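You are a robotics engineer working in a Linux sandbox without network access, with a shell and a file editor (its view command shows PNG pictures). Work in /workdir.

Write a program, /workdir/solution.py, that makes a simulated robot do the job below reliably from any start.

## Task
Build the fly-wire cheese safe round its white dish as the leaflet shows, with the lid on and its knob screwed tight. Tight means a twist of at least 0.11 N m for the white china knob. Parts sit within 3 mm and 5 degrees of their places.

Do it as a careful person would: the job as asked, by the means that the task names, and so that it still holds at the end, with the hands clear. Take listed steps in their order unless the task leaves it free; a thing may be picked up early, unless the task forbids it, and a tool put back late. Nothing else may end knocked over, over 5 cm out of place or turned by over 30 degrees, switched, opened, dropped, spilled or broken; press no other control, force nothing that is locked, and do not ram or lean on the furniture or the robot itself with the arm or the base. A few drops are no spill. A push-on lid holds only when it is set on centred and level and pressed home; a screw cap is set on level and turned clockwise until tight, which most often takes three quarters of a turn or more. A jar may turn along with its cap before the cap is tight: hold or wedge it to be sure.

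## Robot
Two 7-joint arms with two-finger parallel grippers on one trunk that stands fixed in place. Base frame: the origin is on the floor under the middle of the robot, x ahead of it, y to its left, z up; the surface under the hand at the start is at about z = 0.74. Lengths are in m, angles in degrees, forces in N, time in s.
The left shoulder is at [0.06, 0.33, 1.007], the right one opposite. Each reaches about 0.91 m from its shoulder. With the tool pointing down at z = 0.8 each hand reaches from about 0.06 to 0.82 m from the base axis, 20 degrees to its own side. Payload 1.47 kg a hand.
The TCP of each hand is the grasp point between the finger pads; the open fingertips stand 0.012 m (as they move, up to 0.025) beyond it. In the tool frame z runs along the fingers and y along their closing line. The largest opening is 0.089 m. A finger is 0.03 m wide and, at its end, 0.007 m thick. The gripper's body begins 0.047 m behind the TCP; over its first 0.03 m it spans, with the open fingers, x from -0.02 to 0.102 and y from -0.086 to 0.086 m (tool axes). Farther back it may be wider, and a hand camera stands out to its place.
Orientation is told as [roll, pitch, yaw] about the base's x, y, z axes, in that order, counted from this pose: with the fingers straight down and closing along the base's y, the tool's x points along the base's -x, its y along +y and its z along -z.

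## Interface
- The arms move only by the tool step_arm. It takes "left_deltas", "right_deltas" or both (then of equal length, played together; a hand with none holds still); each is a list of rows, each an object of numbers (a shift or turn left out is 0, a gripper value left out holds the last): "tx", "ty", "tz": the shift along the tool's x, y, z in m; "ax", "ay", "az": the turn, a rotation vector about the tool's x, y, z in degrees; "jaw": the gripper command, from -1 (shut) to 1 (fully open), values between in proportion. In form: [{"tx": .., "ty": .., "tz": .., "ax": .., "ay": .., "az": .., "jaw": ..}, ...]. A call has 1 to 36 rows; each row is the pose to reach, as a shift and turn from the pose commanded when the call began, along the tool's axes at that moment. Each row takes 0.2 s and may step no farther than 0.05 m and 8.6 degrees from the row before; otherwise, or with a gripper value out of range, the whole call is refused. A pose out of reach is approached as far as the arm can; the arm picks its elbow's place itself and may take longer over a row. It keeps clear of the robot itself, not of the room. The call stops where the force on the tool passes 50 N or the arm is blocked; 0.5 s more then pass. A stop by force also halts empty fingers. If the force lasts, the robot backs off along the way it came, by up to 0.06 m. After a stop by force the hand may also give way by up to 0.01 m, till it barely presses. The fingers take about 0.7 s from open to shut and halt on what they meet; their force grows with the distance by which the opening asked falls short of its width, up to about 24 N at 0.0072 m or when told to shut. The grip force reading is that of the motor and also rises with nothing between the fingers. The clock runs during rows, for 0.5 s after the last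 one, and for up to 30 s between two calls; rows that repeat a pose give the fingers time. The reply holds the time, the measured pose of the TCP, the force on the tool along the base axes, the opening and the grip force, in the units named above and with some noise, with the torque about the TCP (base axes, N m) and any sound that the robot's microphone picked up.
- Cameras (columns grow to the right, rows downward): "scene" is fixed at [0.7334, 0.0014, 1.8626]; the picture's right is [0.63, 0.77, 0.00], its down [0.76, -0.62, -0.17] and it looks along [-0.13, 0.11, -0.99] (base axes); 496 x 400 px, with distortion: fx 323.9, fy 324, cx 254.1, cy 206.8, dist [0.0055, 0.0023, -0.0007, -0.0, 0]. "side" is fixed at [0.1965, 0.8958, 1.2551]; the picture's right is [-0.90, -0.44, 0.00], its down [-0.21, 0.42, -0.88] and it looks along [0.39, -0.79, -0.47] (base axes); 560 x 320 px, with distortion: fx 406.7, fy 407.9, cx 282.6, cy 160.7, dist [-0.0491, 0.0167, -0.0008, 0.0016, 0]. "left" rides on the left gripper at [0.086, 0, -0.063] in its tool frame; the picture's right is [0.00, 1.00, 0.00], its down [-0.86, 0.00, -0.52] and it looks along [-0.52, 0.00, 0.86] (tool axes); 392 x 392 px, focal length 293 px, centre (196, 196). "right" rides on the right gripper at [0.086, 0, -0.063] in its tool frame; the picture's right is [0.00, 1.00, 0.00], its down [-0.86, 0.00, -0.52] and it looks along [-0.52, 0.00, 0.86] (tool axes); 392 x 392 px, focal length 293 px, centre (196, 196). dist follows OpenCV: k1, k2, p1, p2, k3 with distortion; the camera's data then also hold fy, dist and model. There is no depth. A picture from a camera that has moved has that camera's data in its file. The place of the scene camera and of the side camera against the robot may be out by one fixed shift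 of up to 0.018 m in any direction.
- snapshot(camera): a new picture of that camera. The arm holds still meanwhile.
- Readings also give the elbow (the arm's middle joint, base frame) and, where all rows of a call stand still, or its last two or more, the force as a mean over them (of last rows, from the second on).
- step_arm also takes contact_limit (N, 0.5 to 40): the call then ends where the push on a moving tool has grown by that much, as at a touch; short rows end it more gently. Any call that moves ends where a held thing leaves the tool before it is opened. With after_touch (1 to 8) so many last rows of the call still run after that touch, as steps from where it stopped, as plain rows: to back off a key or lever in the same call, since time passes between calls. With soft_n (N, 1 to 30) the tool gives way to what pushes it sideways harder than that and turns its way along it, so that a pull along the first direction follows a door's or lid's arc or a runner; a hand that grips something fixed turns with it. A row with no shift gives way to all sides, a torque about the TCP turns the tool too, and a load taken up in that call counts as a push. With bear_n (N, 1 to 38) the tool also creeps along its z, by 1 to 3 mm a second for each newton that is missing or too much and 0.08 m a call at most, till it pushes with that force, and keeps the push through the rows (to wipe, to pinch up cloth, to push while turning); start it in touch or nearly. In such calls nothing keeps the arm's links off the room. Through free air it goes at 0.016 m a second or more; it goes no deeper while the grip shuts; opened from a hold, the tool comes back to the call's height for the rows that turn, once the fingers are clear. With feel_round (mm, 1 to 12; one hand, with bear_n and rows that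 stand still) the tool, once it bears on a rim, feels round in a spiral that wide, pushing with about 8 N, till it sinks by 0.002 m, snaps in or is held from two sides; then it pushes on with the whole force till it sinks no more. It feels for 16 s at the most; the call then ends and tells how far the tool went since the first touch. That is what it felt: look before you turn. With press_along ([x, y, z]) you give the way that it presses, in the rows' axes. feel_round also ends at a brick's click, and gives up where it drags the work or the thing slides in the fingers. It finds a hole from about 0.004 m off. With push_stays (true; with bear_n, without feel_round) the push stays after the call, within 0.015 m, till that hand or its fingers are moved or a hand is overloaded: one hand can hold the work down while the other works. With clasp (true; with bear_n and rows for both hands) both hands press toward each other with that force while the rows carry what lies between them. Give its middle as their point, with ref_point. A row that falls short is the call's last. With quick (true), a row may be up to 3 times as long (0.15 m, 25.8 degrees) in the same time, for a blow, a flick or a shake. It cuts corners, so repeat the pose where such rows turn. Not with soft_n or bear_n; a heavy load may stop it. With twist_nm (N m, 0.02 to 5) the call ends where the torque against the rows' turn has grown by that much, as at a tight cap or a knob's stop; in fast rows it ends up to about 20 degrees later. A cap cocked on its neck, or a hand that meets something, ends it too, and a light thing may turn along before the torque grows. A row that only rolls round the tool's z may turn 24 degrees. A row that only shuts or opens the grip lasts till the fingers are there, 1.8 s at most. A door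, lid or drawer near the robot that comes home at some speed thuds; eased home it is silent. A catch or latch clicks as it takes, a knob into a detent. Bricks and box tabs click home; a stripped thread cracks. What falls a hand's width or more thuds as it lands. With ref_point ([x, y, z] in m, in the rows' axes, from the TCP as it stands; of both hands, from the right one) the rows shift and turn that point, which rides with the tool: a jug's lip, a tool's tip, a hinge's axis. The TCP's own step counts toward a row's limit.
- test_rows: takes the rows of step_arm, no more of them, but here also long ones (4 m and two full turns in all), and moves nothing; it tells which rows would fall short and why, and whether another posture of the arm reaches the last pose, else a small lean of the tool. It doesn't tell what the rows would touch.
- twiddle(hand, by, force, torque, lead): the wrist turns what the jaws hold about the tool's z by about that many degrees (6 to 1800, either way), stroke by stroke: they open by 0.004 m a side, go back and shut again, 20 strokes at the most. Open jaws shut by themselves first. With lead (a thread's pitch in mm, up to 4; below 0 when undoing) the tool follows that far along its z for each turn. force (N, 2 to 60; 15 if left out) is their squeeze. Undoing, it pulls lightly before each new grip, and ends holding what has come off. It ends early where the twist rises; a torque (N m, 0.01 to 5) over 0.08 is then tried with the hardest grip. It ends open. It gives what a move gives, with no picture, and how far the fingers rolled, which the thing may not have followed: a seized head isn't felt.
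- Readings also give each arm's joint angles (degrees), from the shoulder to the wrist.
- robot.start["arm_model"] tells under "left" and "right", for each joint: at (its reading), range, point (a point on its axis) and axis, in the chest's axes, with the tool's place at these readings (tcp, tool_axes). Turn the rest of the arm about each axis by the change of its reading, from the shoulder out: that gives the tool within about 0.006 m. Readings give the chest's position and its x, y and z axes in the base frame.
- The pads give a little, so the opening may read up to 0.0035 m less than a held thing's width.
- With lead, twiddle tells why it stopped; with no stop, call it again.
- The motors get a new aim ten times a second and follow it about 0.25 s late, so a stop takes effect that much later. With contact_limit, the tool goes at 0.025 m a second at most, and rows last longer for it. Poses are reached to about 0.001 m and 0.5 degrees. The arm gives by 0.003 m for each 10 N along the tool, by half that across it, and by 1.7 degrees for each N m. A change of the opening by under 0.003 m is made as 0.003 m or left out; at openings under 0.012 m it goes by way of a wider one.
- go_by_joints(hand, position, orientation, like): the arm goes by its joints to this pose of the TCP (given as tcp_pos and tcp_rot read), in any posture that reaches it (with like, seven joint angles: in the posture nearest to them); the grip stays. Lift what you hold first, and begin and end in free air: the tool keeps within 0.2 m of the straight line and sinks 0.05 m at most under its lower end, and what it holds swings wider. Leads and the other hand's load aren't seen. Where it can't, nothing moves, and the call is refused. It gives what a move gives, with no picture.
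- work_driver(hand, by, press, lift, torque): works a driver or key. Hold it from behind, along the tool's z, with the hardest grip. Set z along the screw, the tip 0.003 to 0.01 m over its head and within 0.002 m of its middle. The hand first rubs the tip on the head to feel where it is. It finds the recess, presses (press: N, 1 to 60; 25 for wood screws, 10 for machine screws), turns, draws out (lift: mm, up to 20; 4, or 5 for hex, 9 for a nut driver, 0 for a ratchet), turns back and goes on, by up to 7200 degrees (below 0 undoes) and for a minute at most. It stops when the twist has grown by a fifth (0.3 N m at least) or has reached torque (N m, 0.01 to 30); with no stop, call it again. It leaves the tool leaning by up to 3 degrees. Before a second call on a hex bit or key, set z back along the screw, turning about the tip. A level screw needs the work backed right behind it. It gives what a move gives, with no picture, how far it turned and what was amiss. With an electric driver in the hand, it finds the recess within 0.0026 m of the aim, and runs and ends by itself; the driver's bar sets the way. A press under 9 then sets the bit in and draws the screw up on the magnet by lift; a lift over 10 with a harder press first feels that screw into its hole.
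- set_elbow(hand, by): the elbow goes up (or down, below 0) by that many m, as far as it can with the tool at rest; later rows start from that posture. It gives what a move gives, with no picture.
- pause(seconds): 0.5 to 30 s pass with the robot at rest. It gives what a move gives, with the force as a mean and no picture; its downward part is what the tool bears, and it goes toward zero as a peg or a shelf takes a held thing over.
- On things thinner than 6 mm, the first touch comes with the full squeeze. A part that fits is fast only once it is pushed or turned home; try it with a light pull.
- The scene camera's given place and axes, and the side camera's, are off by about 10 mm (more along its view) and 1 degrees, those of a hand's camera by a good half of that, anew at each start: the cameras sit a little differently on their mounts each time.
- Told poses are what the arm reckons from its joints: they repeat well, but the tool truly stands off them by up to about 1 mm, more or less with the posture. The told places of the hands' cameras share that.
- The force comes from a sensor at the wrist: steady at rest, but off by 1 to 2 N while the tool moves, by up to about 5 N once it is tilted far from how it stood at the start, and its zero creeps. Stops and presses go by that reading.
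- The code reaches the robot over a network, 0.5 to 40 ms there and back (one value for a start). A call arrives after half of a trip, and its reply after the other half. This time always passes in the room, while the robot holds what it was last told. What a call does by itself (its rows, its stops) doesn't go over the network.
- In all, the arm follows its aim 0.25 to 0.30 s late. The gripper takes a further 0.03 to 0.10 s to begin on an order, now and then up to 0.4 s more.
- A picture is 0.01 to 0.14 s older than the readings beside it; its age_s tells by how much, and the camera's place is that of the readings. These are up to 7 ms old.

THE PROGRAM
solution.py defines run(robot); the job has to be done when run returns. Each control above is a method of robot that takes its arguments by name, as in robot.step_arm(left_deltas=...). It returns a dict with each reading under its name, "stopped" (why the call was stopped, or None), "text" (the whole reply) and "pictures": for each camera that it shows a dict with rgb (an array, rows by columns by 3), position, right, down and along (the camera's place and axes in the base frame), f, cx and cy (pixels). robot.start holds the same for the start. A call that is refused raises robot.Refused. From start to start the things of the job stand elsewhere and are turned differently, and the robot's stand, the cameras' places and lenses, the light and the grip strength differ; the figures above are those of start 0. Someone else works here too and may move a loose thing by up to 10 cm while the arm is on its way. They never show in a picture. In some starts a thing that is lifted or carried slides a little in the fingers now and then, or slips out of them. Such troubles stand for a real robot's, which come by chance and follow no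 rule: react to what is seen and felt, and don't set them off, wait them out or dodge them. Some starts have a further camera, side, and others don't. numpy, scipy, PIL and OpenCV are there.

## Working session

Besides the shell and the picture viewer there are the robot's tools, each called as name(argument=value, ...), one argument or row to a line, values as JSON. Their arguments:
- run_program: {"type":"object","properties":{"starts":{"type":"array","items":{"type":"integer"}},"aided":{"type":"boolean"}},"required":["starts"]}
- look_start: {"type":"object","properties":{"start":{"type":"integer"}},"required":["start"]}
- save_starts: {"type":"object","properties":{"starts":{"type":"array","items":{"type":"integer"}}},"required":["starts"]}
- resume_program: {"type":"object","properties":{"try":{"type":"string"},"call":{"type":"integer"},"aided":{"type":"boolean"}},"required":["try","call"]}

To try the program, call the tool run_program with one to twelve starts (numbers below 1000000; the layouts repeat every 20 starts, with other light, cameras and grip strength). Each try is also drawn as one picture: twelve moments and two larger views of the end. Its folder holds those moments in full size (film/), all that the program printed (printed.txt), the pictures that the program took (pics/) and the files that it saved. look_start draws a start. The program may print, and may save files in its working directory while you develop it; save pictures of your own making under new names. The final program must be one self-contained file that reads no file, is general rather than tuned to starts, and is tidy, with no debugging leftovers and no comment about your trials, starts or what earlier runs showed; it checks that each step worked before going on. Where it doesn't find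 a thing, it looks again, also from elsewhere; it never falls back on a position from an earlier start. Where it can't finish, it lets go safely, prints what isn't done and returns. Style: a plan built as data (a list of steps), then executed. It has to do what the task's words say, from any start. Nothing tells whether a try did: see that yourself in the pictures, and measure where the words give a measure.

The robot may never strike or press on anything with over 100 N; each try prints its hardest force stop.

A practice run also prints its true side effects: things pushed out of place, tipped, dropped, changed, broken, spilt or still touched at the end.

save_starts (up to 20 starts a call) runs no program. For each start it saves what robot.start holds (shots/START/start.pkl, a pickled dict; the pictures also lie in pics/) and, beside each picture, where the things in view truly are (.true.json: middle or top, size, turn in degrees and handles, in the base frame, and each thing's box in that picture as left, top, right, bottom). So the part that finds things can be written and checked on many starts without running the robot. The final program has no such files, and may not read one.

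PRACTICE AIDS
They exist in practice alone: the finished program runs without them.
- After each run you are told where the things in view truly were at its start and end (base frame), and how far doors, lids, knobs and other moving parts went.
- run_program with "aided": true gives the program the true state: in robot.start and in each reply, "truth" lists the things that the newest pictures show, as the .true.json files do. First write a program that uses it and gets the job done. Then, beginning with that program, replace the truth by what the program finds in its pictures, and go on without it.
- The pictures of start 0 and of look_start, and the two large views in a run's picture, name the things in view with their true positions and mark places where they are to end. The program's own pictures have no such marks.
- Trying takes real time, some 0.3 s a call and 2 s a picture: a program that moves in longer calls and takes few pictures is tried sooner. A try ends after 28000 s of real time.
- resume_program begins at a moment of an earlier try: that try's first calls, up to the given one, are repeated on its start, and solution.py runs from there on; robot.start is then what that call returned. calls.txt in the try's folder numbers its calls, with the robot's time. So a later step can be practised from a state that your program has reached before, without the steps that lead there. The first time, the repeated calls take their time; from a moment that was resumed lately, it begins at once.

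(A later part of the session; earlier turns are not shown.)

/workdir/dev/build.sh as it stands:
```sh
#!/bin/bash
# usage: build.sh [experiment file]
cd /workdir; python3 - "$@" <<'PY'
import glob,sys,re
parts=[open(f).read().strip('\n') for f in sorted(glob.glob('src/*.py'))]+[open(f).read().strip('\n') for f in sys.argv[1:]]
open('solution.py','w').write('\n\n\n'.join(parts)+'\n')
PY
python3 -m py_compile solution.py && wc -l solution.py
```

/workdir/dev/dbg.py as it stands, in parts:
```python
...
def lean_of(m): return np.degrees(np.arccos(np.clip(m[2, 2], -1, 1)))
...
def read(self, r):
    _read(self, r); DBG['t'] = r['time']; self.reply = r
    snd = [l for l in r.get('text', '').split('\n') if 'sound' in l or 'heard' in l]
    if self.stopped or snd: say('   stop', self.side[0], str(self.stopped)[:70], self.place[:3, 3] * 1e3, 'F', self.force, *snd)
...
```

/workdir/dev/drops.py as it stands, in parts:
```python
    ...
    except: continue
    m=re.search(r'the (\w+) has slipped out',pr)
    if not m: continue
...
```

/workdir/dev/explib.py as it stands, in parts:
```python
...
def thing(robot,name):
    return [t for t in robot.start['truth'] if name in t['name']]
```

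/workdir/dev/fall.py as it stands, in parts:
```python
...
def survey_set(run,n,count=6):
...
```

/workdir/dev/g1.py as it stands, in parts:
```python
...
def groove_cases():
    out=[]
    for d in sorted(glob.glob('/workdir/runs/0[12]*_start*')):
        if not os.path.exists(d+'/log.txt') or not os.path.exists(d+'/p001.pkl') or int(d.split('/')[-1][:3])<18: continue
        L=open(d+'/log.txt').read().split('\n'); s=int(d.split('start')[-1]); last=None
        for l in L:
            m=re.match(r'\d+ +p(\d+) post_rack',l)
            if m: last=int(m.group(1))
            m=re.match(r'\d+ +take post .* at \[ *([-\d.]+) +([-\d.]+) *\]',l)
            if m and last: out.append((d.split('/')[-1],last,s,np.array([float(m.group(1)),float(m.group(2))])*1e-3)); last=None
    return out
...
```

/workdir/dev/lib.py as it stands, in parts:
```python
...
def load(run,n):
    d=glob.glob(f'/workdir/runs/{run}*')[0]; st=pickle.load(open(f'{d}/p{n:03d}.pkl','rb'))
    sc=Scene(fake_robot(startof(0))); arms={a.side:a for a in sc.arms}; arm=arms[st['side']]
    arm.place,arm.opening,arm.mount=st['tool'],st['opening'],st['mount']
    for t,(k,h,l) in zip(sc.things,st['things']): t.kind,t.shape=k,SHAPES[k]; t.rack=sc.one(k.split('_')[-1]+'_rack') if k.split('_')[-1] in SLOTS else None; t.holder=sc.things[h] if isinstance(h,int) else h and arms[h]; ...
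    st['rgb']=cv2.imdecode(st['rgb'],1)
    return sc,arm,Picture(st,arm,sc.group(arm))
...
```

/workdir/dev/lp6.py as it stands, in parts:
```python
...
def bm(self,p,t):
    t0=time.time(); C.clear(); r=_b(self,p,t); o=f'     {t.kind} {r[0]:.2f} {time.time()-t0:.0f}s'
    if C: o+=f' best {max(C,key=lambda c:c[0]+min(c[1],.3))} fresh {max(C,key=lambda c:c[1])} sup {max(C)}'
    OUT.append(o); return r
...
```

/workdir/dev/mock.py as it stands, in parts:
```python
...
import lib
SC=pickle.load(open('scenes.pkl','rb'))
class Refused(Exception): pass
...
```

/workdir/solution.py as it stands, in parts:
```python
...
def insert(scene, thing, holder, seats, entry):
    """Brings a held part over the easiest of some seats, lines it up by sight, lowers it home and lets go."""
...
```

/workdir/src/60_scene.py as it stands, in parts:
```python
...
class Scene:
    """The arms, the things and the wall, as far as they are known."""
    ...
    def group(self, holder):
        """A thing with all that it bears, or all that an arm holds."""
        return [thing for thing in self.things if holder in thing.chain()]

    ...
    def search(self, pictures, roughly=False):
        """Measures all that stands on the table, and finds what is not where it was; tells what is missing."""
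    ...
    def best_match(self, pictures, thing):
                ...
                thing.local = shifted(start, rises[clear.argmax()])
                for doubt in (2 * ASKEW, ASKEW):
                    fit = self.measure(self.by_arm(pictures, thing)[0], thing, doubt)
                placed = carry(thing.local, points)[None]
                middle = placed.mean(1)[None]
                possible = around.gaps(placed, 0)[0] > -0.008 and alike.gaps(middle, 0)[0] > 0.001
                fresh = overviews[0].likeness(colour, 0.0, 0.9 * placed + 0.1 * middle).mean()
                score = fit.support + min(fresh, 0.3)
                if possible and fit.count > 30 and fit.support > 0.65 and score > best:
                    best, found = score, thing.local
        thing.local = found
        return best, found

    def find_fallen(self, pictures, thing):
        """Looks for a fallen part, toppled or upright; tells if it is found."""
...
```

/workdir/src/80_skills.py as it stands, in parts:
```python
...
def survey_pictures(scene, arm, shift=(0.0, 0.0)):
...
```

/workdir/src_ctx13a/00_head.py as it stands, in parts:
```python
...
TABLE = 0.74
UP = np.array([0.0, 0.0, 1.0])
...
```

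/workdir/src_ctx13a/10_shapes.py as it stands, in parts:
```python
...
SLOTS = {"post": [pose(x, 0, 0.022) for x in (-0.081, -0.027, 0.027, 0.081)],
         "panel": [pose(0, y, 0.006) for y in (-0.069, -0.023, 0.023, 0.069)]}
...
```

```bash
cd /workdir && grep -l -E "slipped|not in its seat" runs/0[4-6]*/printed.txt | while read f; do echo "$f: $(grep -E 'slipped|not in its seat|not found' $f | head -3 | tr '\n' '|' | cut -c1-200) $(ls $(dirname $f) | grep -c '^p[0-9]')"; done; cat dev/fall.py | head -30
```

```text
runs/040_start116/printed.txt: put the dish into the recess: the dish has slipped out of the fingers|set the top frame on the pegs: the frame has slipped out of the fingers|put the lid on: the lid has slipped out of the fingers| 100
runs/041_start104/printed.txt: put the dish into the recess: the dish has slipped out of the fingers|set the top frame on the pegs: the frame has slipped out of the fingers|set the top frame on the pegs: not found: frame| 119
runs/043_start102/printed.txt: put the dish into the recess: the dish has slipped out of the fingers|set the top frame on the pegs: the frame has slipped out of the fingers|put the lid on: the lid has slipped out of the fingers| 132
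runs/044_start105/printed.txt: put the dish into the recess: the dish has slipped out of the fingers|set the top frame on the pegs: the frame has slipped out of the fingers|put the lid on: the lid has slipped out of the fingers| 106
runs/045_start106/printed.txt: put the dish into the recess: the dish has slipped out of the fingers|set the top frame on the pegs: the frame has slipped out of the fingers|put the lid on: the lid has slipped out of the fingers| 110
runs/046_start110/printed.txt: put the dish into the recess: the dish has slipped out of the fingers|set the top frame on the pegs: the frame has slipped out of the fingers|put the lid on: the lid has slipped out of the fingers| 100
runs/047_start115/printed.txt: put the dish into the recess: the dish has slipped out of the fingers| 71
runs/051_start117/printed.txt: slide panel 3 into the grooves: the panel has slipped out of the fingers| 0
runs/051_start128/printed.txt: stand post 2 in the base: the post has slipped out of the fingers| 0
runs/053_start122/printed.txt: stand post 1 in the base: the post has slipped out of the fingers|stand post 2 in the base: the post has slipped out of the fingers|stand post 3 in the base: the post has slipped out of the fingers| 99
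runs/055_start120/printed.txt: slide panel 1 into the grooves: the panel has slipped out of the fingers| 134
runs/056_start121/printed.txt: slide panel 1 into the grooves: the panel has slipped out of the fingers|slide panel 2 into the grooves: the panel has slipped out of the fingers|slide panel 3 into the grooves: the panel has slipped  127
runs/057_start123/printed.txt: slide panel 1 into the grooves: the panel has slipped out of the fingers|slide panel 2 into the grooves: the panel has slipped out of the fingers|slide panel 3 into the grooves: the panel has slipped  141
runs/058_start126/printed.txt: slide panel 1 into the grooves: the panel has slipped out of the fingers|slide panel 2 into the grooves: the panel has slipped out of the fingers|slide panel 3 into the grooves: the panel has slipped  86
runs/061_start131/printed.txt: put the lid on: the lid has slipped out of the fingers| 0
runs/063_start144/printed.txt: stand post 3 in the base: the post has slipped out of the fingers| 0
runs/065_start143/printed.txt: set the top frame on the pegs: the frame has slipped out of the fingers|set the top frame on the pegs: the frame has slipped out of the fingers| 89
runs/065_start144/printed.txt: set the top frame on the pegs: the frame has slipped out of the fingers| 80
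runs/068_start144/printed.txt: stand post 1 in the base: the post has slipped out of the fingers|stand post 2 in the base: the post has slipped out of the fingers|stand post 3 in the base: the post has slipped out of the fingers| 132
runs/069_start142/printed.txt: stand post 1 in the base: the post has slipped out of the fingers|stand post 2 in the base: the post has slipped out of the fingers| 140
from lib import *
import os,re
def cases(runs=('033','034','035','036','037')):
    out=[]
    for r in runs:
        d=glob.glob(f'/workdir/runs/{r}*')[0]
        lines=open(d+'/log.txt').read().split('\n'); last=0
        for i,l in enumerate(lines):
            if 'DROPPED' in l:
                ns=[int(m.group(1)) for m in (re.search(r' p(\d+) ',x) for x in lines[:i]) if m]
                n=max(ns)+1
                while pickle.load(open(f'{d}/p{n:03d}.pkl','rb'))['tool'][2,3]<1.1: n+=1
                out.append((r,l.split()[-1],n))
    return out
def survey_set(run,n,count=6):
    sc,arm,pic=load(run,n); pics=[]
    d=glob.glob(f'/workdir/runs/{run}*')[0]; arms={a.side:a for a in sc.arms}
    for k in range(n,n+count):
        st=pickle.load(open(f'{d}/p{k:03d}.pkl','rb')); a=arms[st['side']]
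        if st['tool'][2,3]<1.1: break
        a.place,a.opening,a.mount=st['tool'],st['opening'],st['mount']; st['rgb']=cv2.imdecode(st['rgb'],1)
        pics.append(Picture(st,a,[]))
    return sc,pics
if __name__=='__main__':
    for r,k,n in cases():
        sc,pics=survey_set(r,n); print(r,k,n,len(pics),sc.one(k).holder, sc.one(k).local[:3,3])
```

```bash
cd /workdir/dev && cat > lp7.py <<'E'
from fall import *
SC=pickle.load(open('scenes.pkl','rb'))
def all_cases():
    out=[]
    for d in sorted(glob.glob('/workdir/runs/0[4-6]*')):
        if not os.path.exists(d+'/log.txt') or not os.path.exists(d+'/p001.pkl'): continue
        lines=open(d+'/log.txt').read().split('\n'); seen=set()
        for i,l in enumerate(lines):
            m=re.search(r"the (\w+) has slipped",l) or re.search(r"DROPPED.* (\w+)$",l)
            if m:
                ns=[int(x.group(1)) for x in (re.search(r' p(\d+) ',x) for x in lines[:i]) if x]
                n=max(ns)+1
                try:
                    while pickle.load(open(f'{d}/p{n:03d}.pkl','rb'))['tool'][2,3]<1.1: n+=1
                except FileNotFoundError: continue
                if n not in seen: seen.add(n); out.append((os.path.basename(d),n,m.group(1).replace('lying_','')))
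    return out
_b=Scene.best_match; OUT=[]
def bm(self,p,t):
    r=_b(self,p,t); OUT.append(f'{t.kind} {r[0]:.2f}'); return r
Scene.best_match=bm
def one(c):
    r,n,k=c; OUT.clear()
    try:
        sc,pics=survey_set(r,n); thing=[t for t in sc.things if t.name==k and t.holder is None][-1]; thing.fallen=True
        sc.table=SC[int(r.split('start')[1])%20]['table']
        sc.things=[t for t in sc.things if t is thing or not(t.holder is None and t.name in SLOTS)]
        f=sc.find_fallen(pics,thing)
        print(r,n,f,thing.kind,thing.fallen,np.r_[(thing.local[:3,3]-TABLE*UP)*1e3,lean_of(thing.local)].round(0),OUT,flush=True)
    except Exception as e: print(r,n,k,repr(e)[:80])
if __name__=='__main__':
    from multiprocessing import Pool
    cv2.setNumThreads(1); C=all_cases(); print(len(C)); Pool(2).map(one,C,1)
E
nproc; timeout 560 python3 lp7.py
```

```text
2
43
040_start116 11 True dish False [646. 293.   0.   0.] ['dish 1.20']
040_start116 83 True lid True [636. -82. 144.   2.] ['lid 1.17']
041_start104 9 True dish True [ 466. -154.   22.    1.] ['dish 1.29']
040_start116 70 True frame True [ 655. -193.   66.   50.] ['frame 1.28']
043_start102 9 True dish True [538. 175. 107.  10.] ['dish 1.22']
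043_start102 66 True frame True [496. -31. 135.   4.] ['frame 1.28']
041_start104 66 False frame True [ 388. -221.    0.    0.] ['frame 0.00']
044_start105 18 True dish True [613.  16.  16.  35.] ['dish 1.24']
044_start105 73 True frame False [ 577. -331.    0.    0.] ['frame 1.30']
043_start102 79 False lid True [577. -85.   0.   0.] ['lid 0.00']
044_start105 86 True lid False [732. -98.   0.   0.] ['lid 1.20']
045_start106 73 True frame True [ 566. -388.   10.    6.] ['frame 1.30']
045_start106 93 True lid True [ 492. -211.   -3.    3.] ['lid 1.24']
046_start110 11 True dish False [664. 349.   0.   0.] ['dish 1.17']
046_start110 67 True frame False [ 488. -330.    0.    0.] ['frame 1.30']
046_start110 80 True lid True [ 606. -215.    5.    5.] ['lid 1.19']
047_start115 13 True dish True [737. 278. 107.  12.] ['dish 1.27']
045_start106 9 False dish True [586.  51.   0.   0.] ['dish 0.00']
053_start122 15 True lying_post False [ 692. -142.    0.    0.] ['lying_post 1.27']
053_start122 38 True lying_post False [ 391. -540.    0.    0.] ['lying_post 1.24']
053_start122 69 True post True [409. -11.  17.   0.] ['lying_post 0.71', 'post 1.21']
053_start122 89 post IndexError('list index out of range')
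055_start120 36 True panel True [775. 285.  58.  33.] ['lying_panel 0.73', 'panel 0.77']
056_start121 52 True lying_panel True [586. 175.  20.   3.] ['lying_panel 1.25']
056_start121 78 panel KeyError('junk')
056_start121 104 panel KeyError('junk')
057_start123 40 True lying_panel True [714.   1.   0.   2.] ['lying_panel 1.29']
```

```bash
cd /workdir && python3 - <<'E'
import sys; sys.path.insert(0,'dev')
p='src/60_scene.py'; s=open(p).read()
a="fit.support > 0.65 and score > best:"; assert s.count(a)==1
open(p,'w').write(s.replace(a,"fit.support > 0.65 and score > max(best, 0.9):"))
E
dev/build.sh; awk 'length>120' solution.py | wc -l; python3 -m pyflakes solution.py 2>&1 | head; grep -n -E "open\(|pickle|truth|DBG|say\(" solution.py; cp -r src src_ctx14a; cp solution.py /tmp/solution_070.py
```

```text
1886 solution.py
0
python3.13: No module named pyflakes
```

run_program(
  starts=[149,150,151,153,154,155,156,157,158,159,160,161],
)

```text
start 149: the program ran to its end; ended at 712 s after 450 calls; force stops 0; side effects: none; picture: runs/070_start149/film.png
truly, at the start (base frame, m): oak safe base middle [0.673, -0.086, 0.751], turned -84.0 degrees; grooved corner post middle [0.472, 0.229, 0.811], turned -89.0 degrees; fly-wire panel middle [0.61, 0.147, 0.798], turned -96.0 degrees; grooved corner post middle [0.473, 0.175, 0.811], turned 1.0 degrees; fly-wire panel middle [0.655, 0.142, 0.798], turned -96.0 degrees; grooved corner post middle [0.474, 0.121, 0.811], turned -89.0 degrees; fly-wire panel middle [0.701, 0.137, 0.798], turned -96.0 degrees; grooved corner post middle [0.474, 0.067, 0.811], turned -179.0 degrees; fly-wire panel middle [0.747, 0.132, 0.798], turned -96.0 degrees; white cheese dish middle [0.73, 0.331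, 0.754], turned -12.0 degrees; square top frame middle [0.54, -0.296, 0.747], turned -94.0 degrees; green safe lid middle [0.737, -0.313, 0.759], turned -95.0 degrees; white china knob middle [0.712, -0.44, 0.754], turned 32.0 degrees; post rack middle [0.473, 0.148, 0.751], turned -89.0 degrees; panel rack middle [0.678, 0.139, 0.75], turned -96.0 degrees
truly, at the end (base frame, m): oak safe base middle [0.552, -0.065, 0.751], turned -84.0 degrees; grooved corner post middle [0.631, -0.129, 0.811], turned 96.0 degrees; fly-wire panel middle [0.56, -0.136, 0.814], turned -174.0 degrees; grooved corner post middle [0.616, 0.014, 0.811], turned -174.0 degrees; fly-wire panel middle [0.624, -0.057, 0.814], turned -84.0 degrees; grooved corner post middle [0.488, -0.144, 0.811], turned 6.0 degrees; fly-wire panel middle [0.545, 0.007, 0.814], turned 6.0 degrees; grooved corner post middle [0.473, -0.001, 0.811], turned -84.0 degrees; fly-wire panel middle [0.48, -0.072, 0.814], turned -84.0 degrees; white cheese dish middle [0.553, -0.065, 0.77], turned -65.0 degrees; square top frame middle [0.552, -0.065, 0.874], turned -84.0 degrees; green safe lid middle [0.552, -0.065, 0.892], turned -85.0 degrees; white china knob middle [0.552, -0.065, 0.916], turned 44.0 degrees; living room light switch middle [0.55, -0.637, 1.15], slid to -0.0 (shut 0.0, open 0.003)
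truly, parts that move: living room light switch slides from 0 (shut) to 3 (open) mm: -0 at the start, -0 to -0 on the way, -0 at the end
put the lid on: the lid is not where it was
The cheese safe is built and its knob is tight.

start 150: the program ran to its end; ended at 826 s after 533 calls; force stops 0; side effects: none; picture: runs/070_start150/film.png
truly, at the start (base frame, m): oak safe base middle [0.552, -0.063, 0.751], turned 100.0 degrees; grooved corner post middle [0.527, 0.282, 0.811], turned -89.0 degrees; fly-wire panel middle [0.63, 0.166, 0.798], turned -89.0 degrees; grooved corner post middle [0.528, 0.228, 0.811], turned 1.0 degrees; fly-wire panel middle [0.676, 0.167, 0.798], turned -89.0 degrees; grooved corner post middle [0.529, 0.174, 0.811], turned -89.0 degrees; fly-wire panel middle [0.722, 0.168, 0.798], turned -89.0 degrees; grooved corner post middle [0.53, 0.12, 0.811], turned -179.0 degrees; fly-wire panel middle [0.768, 0.169, 0.798], turned -89.0 degrees; white cheese dish middle [0.661, 0.331, 0.754], turned -28.0 degrees; square top frame middle [0.484, -0.331, 0.747], turned 94.0 degrees; green safe lid middle [0.671, -0.267, 0.759], turned -89.0 degrees; white china knob middle [0.809, -0.346, 0.754], turned -139.0 degrees; post rack middle [0.529, 0.201, 0.751], turned -89.0 degrees; panel rack middle [0.699, 0.167, 0.75], turned -89.0 degrees
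truly, at the end (base frame, m): oak safe base middle [0.552, -0.063, 0.751], turned 100.0 degrees; grooved corner post middle [0.635, -0.122, 0.811], turned 100.0 degrees; fly-wire panel middle [0.564, -0.134, 0.814], turned 10.0 degrees; grooved corner post middle [0.493, -0.147, 0.811], turned 10.0 degrees; fly-wire panel middle [0.623, -0.051, 0.814], turned -80.0 degrees; grooved corner post middle [0.61, 0.02, 0.811], turned -170.0 degrees; fly-wire panel middle [0.481, -0.076, 0.814], turned 100.0 degrees; grooved corner post middle [0.468, -0.005, 0.811], turned -80.0 degrees; fly-wire panel middle [0.539, 0.007, 0.814], turned -170.0 degrees; white cheese dish middle [0.552, -0.063, 0.77], turned -19.0 degrees; square top frame middle [0.552, -0.063, 0.874], turned 100.0 degrees; green safe lid middle [0.552, -0.063, 0.892], turned -81.0 degrees; white china knob middle [0.552, -0.063, 0.916], turned -38.0 degrees; living room light switch middle [0.55, -0.587, 1.15], slid to -0.0 (shut 0.0, open 0.003)
truly, parts that move: living room light switch slides from 0 (shut) to 3 (open) mm: -0 at the start, -0 to -0 on the way, -0 at the end
slide panel 1 into the grooves: the left arm did not get through
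set the top frame on the pegs: the frame was not gripped
The cheese safe is built and its knob is tight.

start 151: the program ran to its end; ended at 878 s after 548 calls; force stops 0; side effects: none; picture: runs/070_start151/film.png
truly, at the start (base frame, m): oak safe base middle [0.63, -0.006, 0.751], turned -90.0 degrees; grooved corner post middle [0.532, 0.346, 0.811], turned -87.0 degrees; fly-wire panel middle [0.682, 0.222, 0.798], turned -107.0 degrees; grooved corner post middle [0.535, 0.292, 0.811], turned 3.0 degrees; fly-wire panel middle [0.726, 0.209, 0.798], turned -107.0 degrees; grooved corner post middle [0.538, 0.238, 0.811], turned -87.0 degrees; fly-wire panel middle [0.77, 0.196, 0.798], turned -107.0 degrees; grooved corner post middle [0.541, 0.184, 0.811], turned -177.0 degrees; fly-wire panel middle [0.815, 0.183, 0.798], turned -107.0 degrees; white cheese dish middle [0.756, 0.438, 0.754], turned 40.0 degrees; square top frame middle [0.539, -0.223, 0.747], turned -88.0 degrees; green safe lid middle [0.772, -0.236, 0.759], turned 15.0 degrees; white china knob middle [0.5, -0.078, 0.754], turned 117.0 degrees; post rack middle [0.537, 0.265, 0.751], turned -87.0 degrees; panel rack middle [0.748, 0.202, 0.75], turned -107.0 degrees
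truly, at the end (base frame, m): oak safe base middle [0.572, 0.012, 0.751], turned -90.0 degrees; grooved corner post middle [0.644, -0.06, 0.811], turned 90.0 degrees; fly-wire panel middle [0.644, 0.011, 0.814], turned 90.0 degrees; grooved corner post middle [0.644, 0.084, 0.811], turned -180.0 degrees; fly-wire panel middle [0.573, -0.06, 0.814], turned 180.0 degrees; grooved corner post middle [0.5, -0.06, 0.811], turned 1.0 degrees; fly-wire panel middle [0.572, 0.084, 0.814], turned 0.0 degrees; grooved corner post middle [0.5, 0.084, 0.811], turned -90.0 degrees; fly-wire panel middle [0.5, 0.012, 0.814], turned 90.0 degrees; white cheese dish middle [0.573, 0.012, 0.77], turned -49.0 degrees; square top frame middle [0.572, 0.012, 0.874], turned -90.0 degrees; green safe lid middle [0.572, 0.012, 0.892], turned 89.0 degrees; white china knob middle [0.572, 0.012, 0.916], turned -154.0 degrees; living room light switch middle [0.6, -0.537, 1.15], slid to -0.0 (shut 0.0, open 0.003)
truly, parts that move: living room light switch slides from 0 (shut) to 3 (open) mm: -0 at the start, -0 to -0 on the way, -0 at the end
put the lid on: the right arm did not get through
The cheese safe is built and its knob is tight.

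start 153: the program ran to its end; ended at 796 s after 529 calls; force stops 0; side effects: none; picture: runs/070_start153/film.png
truly, at the start (base frame, m): oak safe base middle [0.686, -0.046, 0.751], turned -92.0 degrees; grooved corner post middle [0.525, 0.228, 0.811], turned -101.0 degrees; fly-wire panel middle [0.709, 0.173, 0.798], turned -70.0 degrees; grooved corner post middle [0.515, 0.175, 0.811], turned -11.0 degrees; fly-wire panel middle [0.752, 0.189, 0.798], turned -70.0 degrees; grooved corner post middle [0.504, 0.122, 0.811], turned -101.0 degrees; fly-wire panel middle [0.796, 0.205, 0.798], turned -70.0 degrees; grooved corner post middle [0.493, 0.069, 0.811], turned 169.0 degrees; fly-wire panel middle [0.839, 0.221, 0.798], turned -70.0 degrees; white cheese dish middle [0.62, 0.388, 0.754], turned 1.0 degrees; square top frame middle [0.535, -0.315, 0.747], turned 6.0 degrees; green safe lid middle [0.748, -0.27, 0.759], turned -7.0 degrees; white china knob middle [0.739, -0.487, 0.754], turned -64.0 degrees; post rack middle [0.509, 0.148, 0.751], turned -101.0 degrees; panel rack middle [0.774, 0.197, 0.75], turned -70.0 degrees
truly, at the end (base frame, m): oak safe base middle [0.567, -0.067, 0.751], turned -92.0 degrees; grooved corner post middle [0.637, -0.14, 0.811], turned 88.0 degrees; fly-wire panel middle [0.639, -0.068, 0.814], turned -92.0 degrees; grooved corner post middle [0.641, 0.004, 0.811], turned 179.0 degrees; fly-wire panel middle [0.68, 0.163, 0.798], turned -56.0 degrees; grooved corner post middle [0.494, -0.137, 0.811], turned -2.0 degrees; fly-wire panel middle [0.757, 0.215, 0.798], turned -56.0 degrees; grooved corner post middle [0.497, 0.008, 0.811], turned -91.0 degrees; fly-wire panel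 middle [0.796, 0.24, 0.798], turned -56.0 degrees; white cheese dish middle [0.568, -0.067, 0.77], turned -1.0 degrees; square top frame middle [0.535, -0.315, 0.747], turned 6.0 degrees; green safe lid middle [0.748, -0.27, 0.759], turned -7.0 degrees; white china knob middle [0.739, -0.487, 0.754], turned -64.0 degrees; living room light switch middle [0.6, -0.587, 1.15], slid to -0.0 (shut 0.0, open 0.003)
truly, parts that move: living room light switch slides from 0 (shut) to 3 (open) mm: -0 at the start, -0 to -0 on the way, -0 at the end
slide panel 2 into the grooves: the left arm did not get through
slide panel 2 into the grooves: the left arm did not get through
slide panel 2 into the grooves: the left arm did not get through
slide panel 2 into the grooves: the left arm did not get through
slide panel 2 into the grooves: the left arm did not get through
Not done: slide panel 2 into the grooves; slide panel 3 into the grooves; slide panel 4 into the grooves; set the top frame on the pegs; put the lid on; set the knob on its stud; screw the knob tight; take the hands clear

start 154: the program ran to its end; ended at 734 s after 436 calls; force stops 0; side effects: none; picture: runs/070_start154/film.png
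truly, at the start (base frame, m): oak safe base middle [0.591, 0.032, 0.751], turned -92.0 degrees; grooved corner post middle [0.516, 0.348, 0.811], turned -75.0 degrees; fly-wire panel middle [0.662, 0.273, 0.798], turned -79.0 degrees; grooved corner post middle [0.53, 0.296, 0.811], turned 15.0 degrees; fly-wire panel middle [0.707, 0.281, 0.798], turned -79.0 degrees; grooved corner post middle [0.544, 0.243, 0.811], turned -75.0 degrees; fly-wire panel middle [0.752, 0.29, 0.798], turned -79.0 degrees; grooved corner post middle [0.557, 0.191, 0.811], turned -165.0 degrees; fly-wire panel middle [0.797, 0.299, 0.798], turned -79.0 degrees; white cheese dish middle [0.583, 0.485, 0.754], turned 179.0 degrees; square top frame middle [0.52, -0.162, 0.747], turned -90.0 degrees; green safe lid middle [0.57, -0.346, 0.759], turned 86.0 degrees; white china knob middle [0.648, -0.151, 0.754], turned 104.0 degrees; post rack middle [0.537, 0.269, 0.751], turned -75.0 degrees
truly, at the end (base frame, m): oak safe base middle [0.592, 0.032, 0.751], turned -92.0 degrees; grooved corner post middle [0.662, -0.042, 0.811], turned 88.0 degrees; fly-wire panel middle [0.664, 0.029, 0.814], turned -92.0 degrees; grooved corner post middle [0.666, 0.101, 0.812], turned 178.0 degrees; fly-wire panel middle [0.59, -0.04, 0.814], turned -2.0 degrees; grooved corner post middle [0.518, -0.038, 0.811], turned -2.0 degrees; fly-wire panel middle [0.595, 0.104, 0.814], turned 178.0 degrees; grooved corner post middle [0.522, 0.106, 0.812], turned -91.0 degrees; fly-wire panel middle [0.52, 0.034, 0.814], turned -92.0 degrees; white cheese dish middle [0.592, 0.031, 0.77], turned 86.0 degrees; square top frame middle [0.592, 0.032, 0.874], turned -92.0 degrees; green safe lid middle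 [0.592, 0.032, 0.893], turned 87.0 degrees; white china knob middle [0.592, 0.032, 0.916], turned 105.0 degrees; living room light switch middle [0.55, -0.487, 1.15], slid to -0.0 (shut 0.0, open 0.003)
truly, parts that move: living room light switch slides from 0 (shut) to 3 (open) mm: -0 at the start, -0 to -0 on the way, -0 at the end
The cheese safe is built and its knob is tight.

start 155: the program ran to its end; ended at 1094 s after 785 calls; force stops 0; side effects: cs panel3 is still touched; picture: runs/070_start155/film.png
truly, at the start (base frame, m): oak safe base middle [0.727, 0.053, 0.751], turned 104.0 degrees; grooved corner post middle [0.568, 0.339, 0.811], turned -92.0 degrees; fly-wire panel middle [0.679, 0.267, 0.798], turned -82.0 degrees; grooved corner post middle [0.566, 0.285, 0.811], turned -2.0 degrees; fly-wire panel middle [0.725, 0.273, 0.798], turned -82.0 degrees; grooved corner post middle [0.564, 0.231, 0.811], turned -92.0 degrees; fly-wire panel middle [0.77, 0.279, 0.798], turned -82.0 degrees; grooved corner post middle [0.563, 0.177, 0.811], turned 178.0 degrees; fly-wire panel middle [0.816, 0.286, 0.798], turned -82.0 degrees; white cheese dish middle [0.76, 0.461, 0.754], turned 58.0 degrees; square top frame middle [0.547, -0.204, 0.747], turned -3.0 degrees; green safe lid middle [0.738, -0.21, 0.759], turned -6.0 degrees; white china knob middle [0.603, -0.384, 0.754], turned -172.0 degrees; post rack middle [0.565, 0.258, 0.751], turned -92.0 degrees; panel rack middle [0.747, 0.276, 0.75], turned -82.0 degrees
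truly, at the end (base frame, m): oak safe base middle [0.609, 0.033, 0.751], turned 104.0 degrees; grooved corner post middle [0.695, -0.021, 0.811], turned 104.0 degrees; fly-wire panel middle [0.679, 0.049, 0.814], turned -77.0 degrees; grooved corner post middle [0.662, 0.12, 0.811], turned -166.0 degrees; fly-wire panel middle [0.626, -0.037, 0.814], turned 13.0 degrees; grooved corner post middle [0.555, -0.054, 0.811], turned 14.0 degrees; fly-wire panel middle [0.592, 0.103, 0.814], turned -167.0 degrees; grooved corner post middle [0.522, 0.086, 0.811], turned -76.0 degrees; fly-wire panel middle [0.729, 0.219, 0.85], turned -65.0 degrees; white cheese dish middle [0.609, 0.032, 0.77], turned -20.0 degrees; square top frame middle [0.547, -0.204, 0.747], turned -3.0 degrees; green safe lid middle [0.738, -0.21, 0.759], turned -6.0 degrees; white china knob middle [0.603, -0.384, 0.754], turned -172.0 degrees; panel rack middle [0.724, 0.276, 0.75], turned -62.0 degrees; post rack middle [0.565, 0.258, 0.751], turned -92.0 degrees; living room light switch middle [0.6, -0.487, 1.15], slid to -0.0 (shut 0.0, open 0.003)
truly, parts that move: living room light switch slides from 0 (shut) to 3 (open) mm: -0 at the start, -0 to -0 on the way, -0 at the end
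find the parts: the right arm did not get through
find the parts: the right arm did not get through
find the parts: the right arm did not get through
find the parts: the right arm did not get through
slide panel 2 into the grooves: the left arm did not get through
slide panel 4 into the grooves: the panel does not go into its seat
slide panel 4 into the grooves: the panel is not seen as it should lie in the fingers
slide panel 4 into the grooves: the panel is not seen as it should lie in the fingers
slide panel 4 into the grooves: the panel is not seen as it should lie in the fingers
slide panel 4 into the grooves: the panel is not seen as it should lie in the fingers
let go safely: something is in the way under the panel
let go safely: the panel is not seen as it should lie in the fingers
Not done: slide panel 4 into the grooves; set the top frame on the pegs; put the lid on; set the knob on its stud; screw the knob tight; take the hands clear

start 156: the program ran to its end; ended at 888 s after 569 calls; force stops 0; side effects: none; picture: runs/070_start156/film.png
truly, at the start (base frame, m): oak safe base middle [0.601, -0.054, 0.751], turned 178.0 degrees; grooved corner post middle [0.535, 0.241, 0.811], turned -87.0 degrees; fly-wire panel middle [0.634, 0.147, 0.798], turned -91.0 degrees; grooved corner post middle [0.538, 0.187, 0.811], turned 3.0 degrees; fly-wire panel middle [0.68, 0.147, 0.798], turned -91.0 degrees; grooved corner post middle [0.54, 0.133, 0.811], turned -87.0 degrees; fly-wire panel middle [0.726, 0.147, 0.798], turned -91.0 degrees; grooved corner post middle [0.543, 0.079, 0.811], turned -177.0 degrees; fly-wire panel middle [0.772, 0.146, 0.798], turned -91.0 degrees; white cheese dish middle [0.633, 0.383, 0.754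], turned 26.0 degrees; square top frame middle [0.558, -0.294, 0.747], turned -84.0 degrees; green safe lid middle [0.784, -0.314, 0.759], turned -165.0 degrees; white china knob middle [0.55, -0.437, 0.754], turned 159.0 degrees; post rack middle [0.539, 0.16, 0.751], turned -87.0 degrees; panel rack middle [0.703, 0.147, 0.75], turned -91.0 degrees
truly, at the end (base frame, m): oak safe base middle [0.601, -0.054, 0.751], turned 177.0 degrees; grooved corner post middle [0.67, -0.129, 0.811], turned 87.0 degrees; fly-wire panel middle [0.673, -0.057, 0.814], turned -93.0 degrees; grooved corner post middle [0.676, 0.015, 0.811], turned 177.0 degrees; fly-wire panel middle [0.597, -0.126, 0.814], turned 177.0 degrees; grooved corner post middle [0.526, -0.122, 0.811], turned -3.0 degrees; fly-wire panel middle [0.605, 0.018, 0.814], turned 177.0 degrees; grooved corner post middle [0.532, 0.022, 0.811], turned -93.0 degrees; fly-wire panel middle [0.529, -0.05, 0.814], turned -93.0 degrees; white cheese dish middle [0.601, -0.054, 0.77], turned -37.0 degrees; square top frame middle [0.601, -0.054, 0.874], turned 87.0 degrees; green safe lid middle [0.601, -0.054, 0.892], turned -4.0 degrees; white china knob middle [0.601, -0.054, 0.916], turned 66.0 degrees
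slide panel 2 into the grooves: the left arm did not get through
put the lid on: the right arm did not get through
The cheese safe is built and its knob is tight.

start 157: the program ran to its end; ended at 762 s after 484 calls; force stops 0; side effects: none; picture: runs/070_start157/film.png
truly, at the start (base frame, m): oak safe base middle [0.736, -0.085, 0.751], turned 95.0 degrees; grooved corner post middle [0.454, 0.235, 0.811], turned -64.0 degrees; fly-wire panel middle [0.599, 0.135, 0.798], turned -91.0 degrees; grooved corner post middle [0.477, 0.187, 0.811], turned 26.0 degrees; fly-wire panel middle [0.645, 0.135, 0.798], turned -91.0 degrees; grooved corner post middle [0.5, 0.138, 0.811], turned -64.0 degrees; fly-wire panel middle [0.691, 0.134, 0.798], turned -91.0 degrees; grooved corner post middle [0.524, 0.089, 0.811], turned -154.0 degrees; fly-wire panel middle [0.737, 0.133, 0.798], turned -91.0 degrees; white cheese dish middle [0.707, 0.308, 0.754], turned -102.0 degrees; square top frame middle [0.548, -0.3, 0.747], turned -176.0 degrees; green safe lid middle [0.804, -0.393, 0.759], turned -99.0 degrees; white china knob middle [0.589, -0.491, 0.754], turned 78.0 degrees; post rack middle [0.489, 0.162, 0.751], turned -64.0 degrees; panel rack middle [0.668, 0.134, 0.75], turned -91.0 degrees
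truly, at the end (base frame, m): oak safe base middle [0.558, -0.082, 0.751], turned 95.0 degrees; grooved corner post middle [0.636, -0.148, 0.811], turned 95.0 degrees; fly-wire panel middle [0.565, -0.154, 0.814], turned 5.0 degrees; grooved corner post middle [0.493, -0.16, 0.811], turned 6.0 degrees; fly-wire panel middle [0.63, -0.076, 0.814], turned -85.0 degrees; grooved corner post middle [0.623, -0.004, 0.811], turned -175.0 degrees; fly-wire panel middle [0.552, -0.011, 0.814], turned -175.0 degrees; grooved corner post middle [0.48, -0.017, 0.811], turned -85.0 degrees; fly-wire panel middle [0.486, -0.088, 0.814], turned -85.0 degrees; white cheese dish middle [0.559, -0.082, 0.77], turned -127.0 degrees; square top frame middle [0.558, -0.082, 0.874], turned 5.0 degrees; green safe lid middle [0.558, -0.082, 0.892], turned 94.0 degrees; white china knob middle [0.558, -0.082, 0.916], turned -8.0 degrees; living room light switch middle [0.55, -0.637, 1.15], slid to -0.0 (shut 0.0, open 0.003)
truly, parts that move: living room light switch slides from 0 (shut) to 3 (open) mm: -0 at the start, -0 to -0 on the way, -0 at the end
The cheese safe is built and its knob is tight.

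start 158: the program ran to its end; ended at 1079 s after 684 calls; force stops 0; side effects: none; picture: runs/070_start158/film.png
truly, at the start (base frame, m): oak safe base middle [0.656, -0.011, 0.751], turned -89.0 degrees; grooved corner post middle [0.501, 0.281, 0.811], turned -80.0 degrees; fly-wire panel middle [0.639, 0.226, 0.798], turned -86.0 degrees; grooved corner post middle [0.511, 0.227, 0.811], turned 10.0 degrees; fly-wire panel middle [0.685, 0.23, 0.798], turned -86.0 degrees; grooved corner post middle [0.52, 0.174, 0.811], turned -80.0 degrees; fly-wire panel middle [0.731, 0.233, 0.798], turned -86.0 degrees; grooved corner post middle [0.53, 0.121, 0.811], turned -170.0 degrees; fly-wire panel middle [0.777, 0.237, 0.798], turned -86.0 degrees; white cheese dish middle [0.698, 0.41, 0.754], turned 134.0 degrees; square top frame middle [0.589, -0.268, 0.747], turned -101.0 degrees; green safe lid middle [0.786, -0.197, 0.759], turned -90.0 degrees; white china knob middle [0.569, -0.471, 0.754], turned -28.0 degrees; post rack middle [0.515, 0.201, 0.751], turned -80.0 degrees
truly, at the end (base frame, m): oak safe base middle [0.578, -0.03, 0.751], turned -90.0 degrees; grooved corner post middle [0.65, -0.102, 0.811], turned 90.0 degrees; fly-wire panel middle [0.65, -0.03, 0.814], turned 90.0 degrees; grooved corner post middle [0.649, 0.042, 0.811], turned -180.0 degrees; fly-wire panel middle [0.577, -0.102, 0.814], turned 0.0 degrees; grooved corner post middle [0.506, -0.102, 0.811], turned 0.0 degrees; fly-wire panel middle [0.577, 0.042, 0.814], turned 180.0 degrees; grooved corner post middle [0.505, 0.042, 0.811], turned -90.0 degrees; fly-wire panel middle [0.506, -0.03, 0.814], turned -90.0 degrees; white cheese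 dish middle [0.578, -0.03, 0.77], turned 105.0 degrees; square top frame middle [0.577, -0.03, 0.874], turned -90.0 degrees; green safe lid middle [0.577, -0.03, 0.892], turned -1.0 degrees; white china knob middle [0.577, -0.03, 0.916], turned -32.0 degrees; living room light switch middle [0.6, -0.537, 1.15], slid to -0.0 (shut 0.0, open 0.003)
truly, parts that move: living room light switch slides from 0 (shut) to 3 (open) mm: -0 at the start, -0 to -0 on the way, -0 at the end
slide panel 2 into the grooves: the left arm did not get through
slide panel 2 into the grooves: the left arm did not get through
put the lid on: the right arm did not get through
put the lid on: the lid has slipped out of the fingers
set the knob on its stud: the knob is not where it was
The cheese safe is built and its knob is tight.

start 159: the program ran to its end; ended at 854 s after 525 calls; force stops 0; side effects: none; picture: runs/070_start159/film.png
truly, at the start (base frame, m): oak safe base middle [0.471, 0.056, 0.751], turned 89.0 degrees; grooved corner post middle [0.398, 0.362, 0.811], turned -78.0 degrees; fly-wire panel middle [0.621, 0.284, 0.798], turned -99.0 degrees; grooved corner post middle [0.409, 0.31, 0.811], turned 12.0 degrees; fly-wire panel middle [0.666, 0.276, 0.798], turned -99.0 degrees; grooved corner post middle [0.421, 0.257, 0.811], turned -78.0 degrees; fly-wire panel middle [0.712, 0.269, 0.798], turned -99.0 degrees; grooved corner post middle [0.432, 0.204, 0.811], turned -168.0 degrees; fly-wire panel middle [0.757, 0.262, 0.798], turned -99.0 degrees; white cheese dish middle [0.706, 0.475, 0.754], turned 20.0 degrees; square top frame middle [0.567, -0.199, 0.747], turned 89.0 degrees; green safe lid middle [0.686, 0.061,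 0.759], turned 155.0 degrees; white china knob middle [0.748, -0.102, 0.754], turned -155.0 degrees; post rack middle [0.415, 0.283, 0.751], turned -78.0 degrees; panel rack middle [0.689, 0.273, 0.75], turned -99.0 degrees
truly, at the end (base frame, m): oak safe base middle [0.471, 0.056, 0.751], turned 89.0 degrees; grooved corner post middle [0.541, -0.018, 0.811], turned 89.0 degrees; fly-wire panel middle [0.543, 0.054, 0.814], turned -92.0 degrees; grooved corner post middle [0.545, 0.126, 0.811], turned 179.0 degrees; fly-wire panel middle [0.469, -0.016, 0.814], turned -2.0 degrees; grooved corner post middle [0.397, -0.014, 0.811], turned -1.0 degrees; fly-wire panel middle [0.473, 0.128, 0.814], turned -2.0 degrees; grooved corner post middle [0.401, 0.13, 0.811], turned -91.0 degrees; fly-wire panel middle [0.399, 0.058, 0.814], turned 88.0 degrees; white cheese dish middle [0.472, 0.055, 0.77], turned 173.0 degrees; square top frame middle [0.471, 0.056, 0.874], turned 178.0 degrees; green safe lid middle [0.471, 0.056, 0.892], turned -93.0 degrees; white china knob middle [0.471, 0.056, 0.916], turned -64.0 degrees; living room light switch middle [0.5, -0.487, 1.15], slid to -0.0 (shut 0.0, open 0.003)
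truly, parts that move: living room light switch slides from 0 (shut) to 3 (open) mm: -0 at the start, -0 to -0 on the way, -0 at the end
put the dish into the recess: the dish is not where it was
put the lid on: the lid is not where it was
put the lid on: the lid is not where it was
put the lid on: the lid is not where it was
The cheese safe is built and its knob is tight.

start 160: the program ran to its end; ended at 731 s after 463 calls; force stops 0; side effects: none; picture: runs/070_start160/film.png
truly, at the start (base frame, m): oak safe base middle [0.566, 0.011, 0.751], turned 146.0 degrees; grooved corner post middle [0.468, 0.384, 0.811], turned -73.0 degrees; fly-wire panel middle [0.651, 0.235, 0.798], turned -68.0 degrees; grooved corner post middle [0.484, 0.333, 0.811], turned 17.0 degrees; fly-wire panel middle [0.694, 0.252, 0.798], turned -68.0 degrees; grooved corner post middle [0.499, 0.281, 0.811], turned -73.0 degrees; fly-wire panel middle [0.737, 0.269, 0.798], turned -68.0 degrees; grooved corner post middle [0.515, 0.229, 0.811], turned -163.0 degrees; fly-wire panel middle [0.779, 0.286, 0.798], turned -68.0 degrees; white cheese dish middle [0.663, 0.478, 0.754], turned 108.0 degrees; square top frame middle [0.519, -0.289, 0.747], turned -92.0 degrees; green safe lid middle [0.82, -0.231, 0.759], turned -172.0 degrees; white china knob middle [0.723, -0.352, 0.754], turned -78.0 degrees; post rack middle [0.491, 0.307, 0.751], turned -73.0 degrees; panel rack middle [0.715, 0.261, 0.75], turned -68.0 degrees
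truly, at the end (base frame, m): oak safe base middle [0.566, 0.011, 0.751], turned 146.0 degrees; grooved corner post middle [0.666, 0.03, 0.811], turned 146.0 degrees; fly-wire panel middle [0.626, -0.029, 0.814], turned 55.0 degrees; grooved corner post middle [0.585, -0.089, 0.811], turned 56.0 degrees; fly-wire panel middle [0.607, 0.071, 0.814], turned 145.0 degrees; grooved corner post middle [0.548, 0.112, 0.811], turned -124.0 degrees; fly-wire panel middle [0.525, -0.048, 0.814], turned 145.0 degrees; grooved corner post middle [0.466, -0.007, 0.811], turned -34.0 degrees; fly-wire panel middle [0.507, 0.052, 0.814], turned -125.0 degrees; white cheese dish middle [0.566, 0.011, 0.77], turned 74.0 degrees; square top frame middle [0.566, 0.012, 0.874], turned -125.0 degrees; green safe lid middle [0.566, 0.012, 0.892], turned 144.0 degrees; white china knob middle [0.566, 0.012, 0.916], turned -114.0 degrees; living room light switch middle [0.55, -0.487, 1.15], slid to -0.0 (shut 0.0, open 0.003)
truly, parts that move: living room light switch slides from 0 (shut) to 3 (open) mm: -0 at the start, -0 to -0 on the way, -0 at the end
put the lid on: the right arm did not get through
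The cheese safe is built and its knob is tight.

start 161: the program ran to its end; ended at 710 s after 447 calls; force stops 0; side effects: none; picture: runs/070_start161/film.png
truly, at the start (base frame, m): oak safe base middle [0.662, -0.022, 0.751], turned -89.0 degrees; grooved corner post middle [0.463, 0.309, 0.811], turned -77.0 degrees; fly-wire panel middle [0.592, 0.176, 0.798], turned -83.0 degrees; grooved corner post middle [0.476, 0.256, 0.811], turned 13.0 degrees; fly-wire panel middle [0.638, 0.182, 0.798], turned -83.0 degrees; grooved corner post middle [0.488, 0.203, 0.811], turned -77.0 degrees; fly-wire panel middle [0.683, 0.187, 0.798], turned -83.0 degrees; grooved corner post middle [0.5, 0.151, 0.811], turned -167.0 degrees; fly-wire panel middle [0.729, 0.193, 0.798], turned -83.0 degrees; white cheese dish middle [0.66, 0.388, 0.754], turned 171.0 degrees; square top frame middle [0.502, -0.28, 0.747], turned -5.0 degrees; green safe lid middle [0.762, -0.354, 0.759], turned 156.0 degrees; white china knob middle [0.726, -0.194, 0.754], turned 59.0 degrees; post rack middle [0.482, 0.23, 0.751], turned -77.0 degrees; panel rack middle [0.661, 0.184, 0.75], turned -83.0 degrees
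truly, at the end (base frame, m): oak safe base middle [0.585, -0.04, 0.751], turned -89.0 degrees; grooved corner post middle [0.657, -0.112, 0.811], turned 91.0 degrees; fly-wire panel middle [0.657, -0.04, 0.814], turned -90.0 degrees; grooved corner post middle [0.656, 0.032, 0.811], turned -179.0 degrees; fly-wire panel middle [0.585, -0.112, 0.814], turned -180.0 degrees; grooved corner post middle [0.513, -0.113, 0.811], turned 0.0 degrees; fly-wire panel middle [0.585, 0.032, 0.814], turned -180.0 degrees; grooved corner post middle [0.512, 0.031, 0.811], turned -89.0 degrees; fly-wire panel middle [0.513, -0.04, 0.814], turned -90.0 degrees; white cheese dish middle [0.585, -0.04, 0.77], turned 172.0 degrees; square top frame middle [0.585, -0.04, 0.874], turned 90.0 degrees; green safe lid middle [0.585, -0.04, 0.892], turned 179.0 degrees; white china knob middle [0.585, -0.04, 0.916], turned 59.0 degrees; living room light switch middle [0.55, -0.537, 1.15], slid to -0.0 (shut 0.0, open 0.003)
truly, parts that move: living room light switch slides from 0 (shut) to 3 (open) mm: -0 at the start, -0 to -0 on the way, -0 at the end
set the top frame on the pegs: the frame is not where it was
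The cheese safe is built and its knob is tight.
```

```bash
cd /workdir && ls runs/070_start153 | head; head -5 runs/070_start153/calls.txt | cut -c1-250; grep -n -i -E "refus|stop" runs/070_start153/calls.txt | head -20 | cut -c1-300; diff src_ctx13a/50_arm.py src/50_arm.py
```

```text
calls.txt
film
film.png
pics
printed.txt
solution.py
1 1.0 s step_arm
2 4.5 s go_by_joints
3 8.3 s go_by_joints
4 9.3 s pause
5 9.3 s snapshot
4c4,7
<     """One arm: its readings, the pose that it was last told to take and its camera's place on the tool."""
---
>     """One arm: its readings, the pose that it was last told to take and its camera's place on the tool.
> 
>     Poses of the tool that have led to trouble in the present step are `shunned`.
>     """
8c11
<         self.parking = np.array(PARKING, float)
---
>         self.parking, self.shunned = np.array(PARKING, float), []
55c58
<         """Goes to a posture by the joints or, where that is refused, along the same way in rows."""
---
>         """Goes to a posture by the joints or, if that is refused, along the same way in rows; tells if it got there."""
63,68c66,72
<                 for tool in link_frames(self.side, np.linspace(self.joints, joints, 8))[-1][1:]:
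<                     self.slide(tool)
<                     if self.stopped:
<                         break
<             self.aim = self.place if self.stopped else goal
<             if self.stopped or np.abs(self.joints - joints).max() < 15:
---
>                 postures = np.linspace(self.joints, joints, 8)[1:]
>                 for posture, tool in zip(postures, link_frames(self.side, postures)[-1]):
>                     if not self.slide(tool) or np.abs(self.joints - posture).max() > 30:
>                         return False
>             arrived = not self.stopped and apart(self.place, goal)[0] < 0.01
>             self.aim = goal if arrived else self.place
>             if not arrived or np.abs(self.joints - joints).max() < 15:
69a74
>         return arrived
```

```bash
cd /workdir && head -40 runs/070_start155/calls.txt | cut -c1-220
```

```text
1 1.0 s step_arm
2 2.6 s go_by_joints
3 4.5 s step_arm
4 5.4 s step_arm
5 7.4 s go_by_joints
6 9.3 s step_arm
7 10.2 s step_arm
8 11.7 s go_by_joints
9 13.6 s step_arm
10 14.5 s step_arm
11 16.6 s go_by_joints
12 18.5 s step_arm
13 19.4 s step_arm
14 22.0 s go_by_joints
15 26.0 s go_by_joints
16 27.0 s pause
17 27.0 s snapshot
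18 27.8 s go_by_joints
19 30.2 s go_by_joints
20 31.2 s pause
21 31.2 s snapshot
22 32.0 s go_by_joints
23 36.3 s go_by_joints
24 37.3 s pause
25 37.3 s snapshot
26 38.2 s step_arm
27 41.1 s go_by_joints
28 42.9 s go_by_joints
29 43.9 s pause
30 43.9 s snapshot
31 46.5 s go_by_joints
32 47.5 s pause
33 47.5 s snapshot
34 52.6 s go_by_joints
35 53.6 s pause
36 53.6 s snapshot
37 66.5 s step_arm
38 69.3 s go_by_joints
39 72.1 s go_by_joints
40 73.1 s pause
```

```bash
cd /workdir && cat > dev/expQ.py <<'E'
def run(robot):
    scene = Scene(robot)
    class S:
        def __getattr__(s, k): return getattr(robot, k)
        def go_by_joints(s, **k):
            try: r = robot.go_by_joints(**k)
            except robot.Refused as e: print('REFUSED', e); raise
            h = k['hand']
            print(h, np.round(k['position'], 3), np.round(k['like']), '->', r[h + '_tcp_pos'], r[h + '_joint angles'], r['stopped'], '|', r['text'][:260].replace('\n', ' '))
            return r
    for arm in scene.arms: arm.robot = S()
    for i in range(3):
        try: survey_pictures(scene, scene.arms[0]); break
        except Trouble as t: print(t)
E
dev/build.sh dev/expQ.py
```

```text
1902 solution.py
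```

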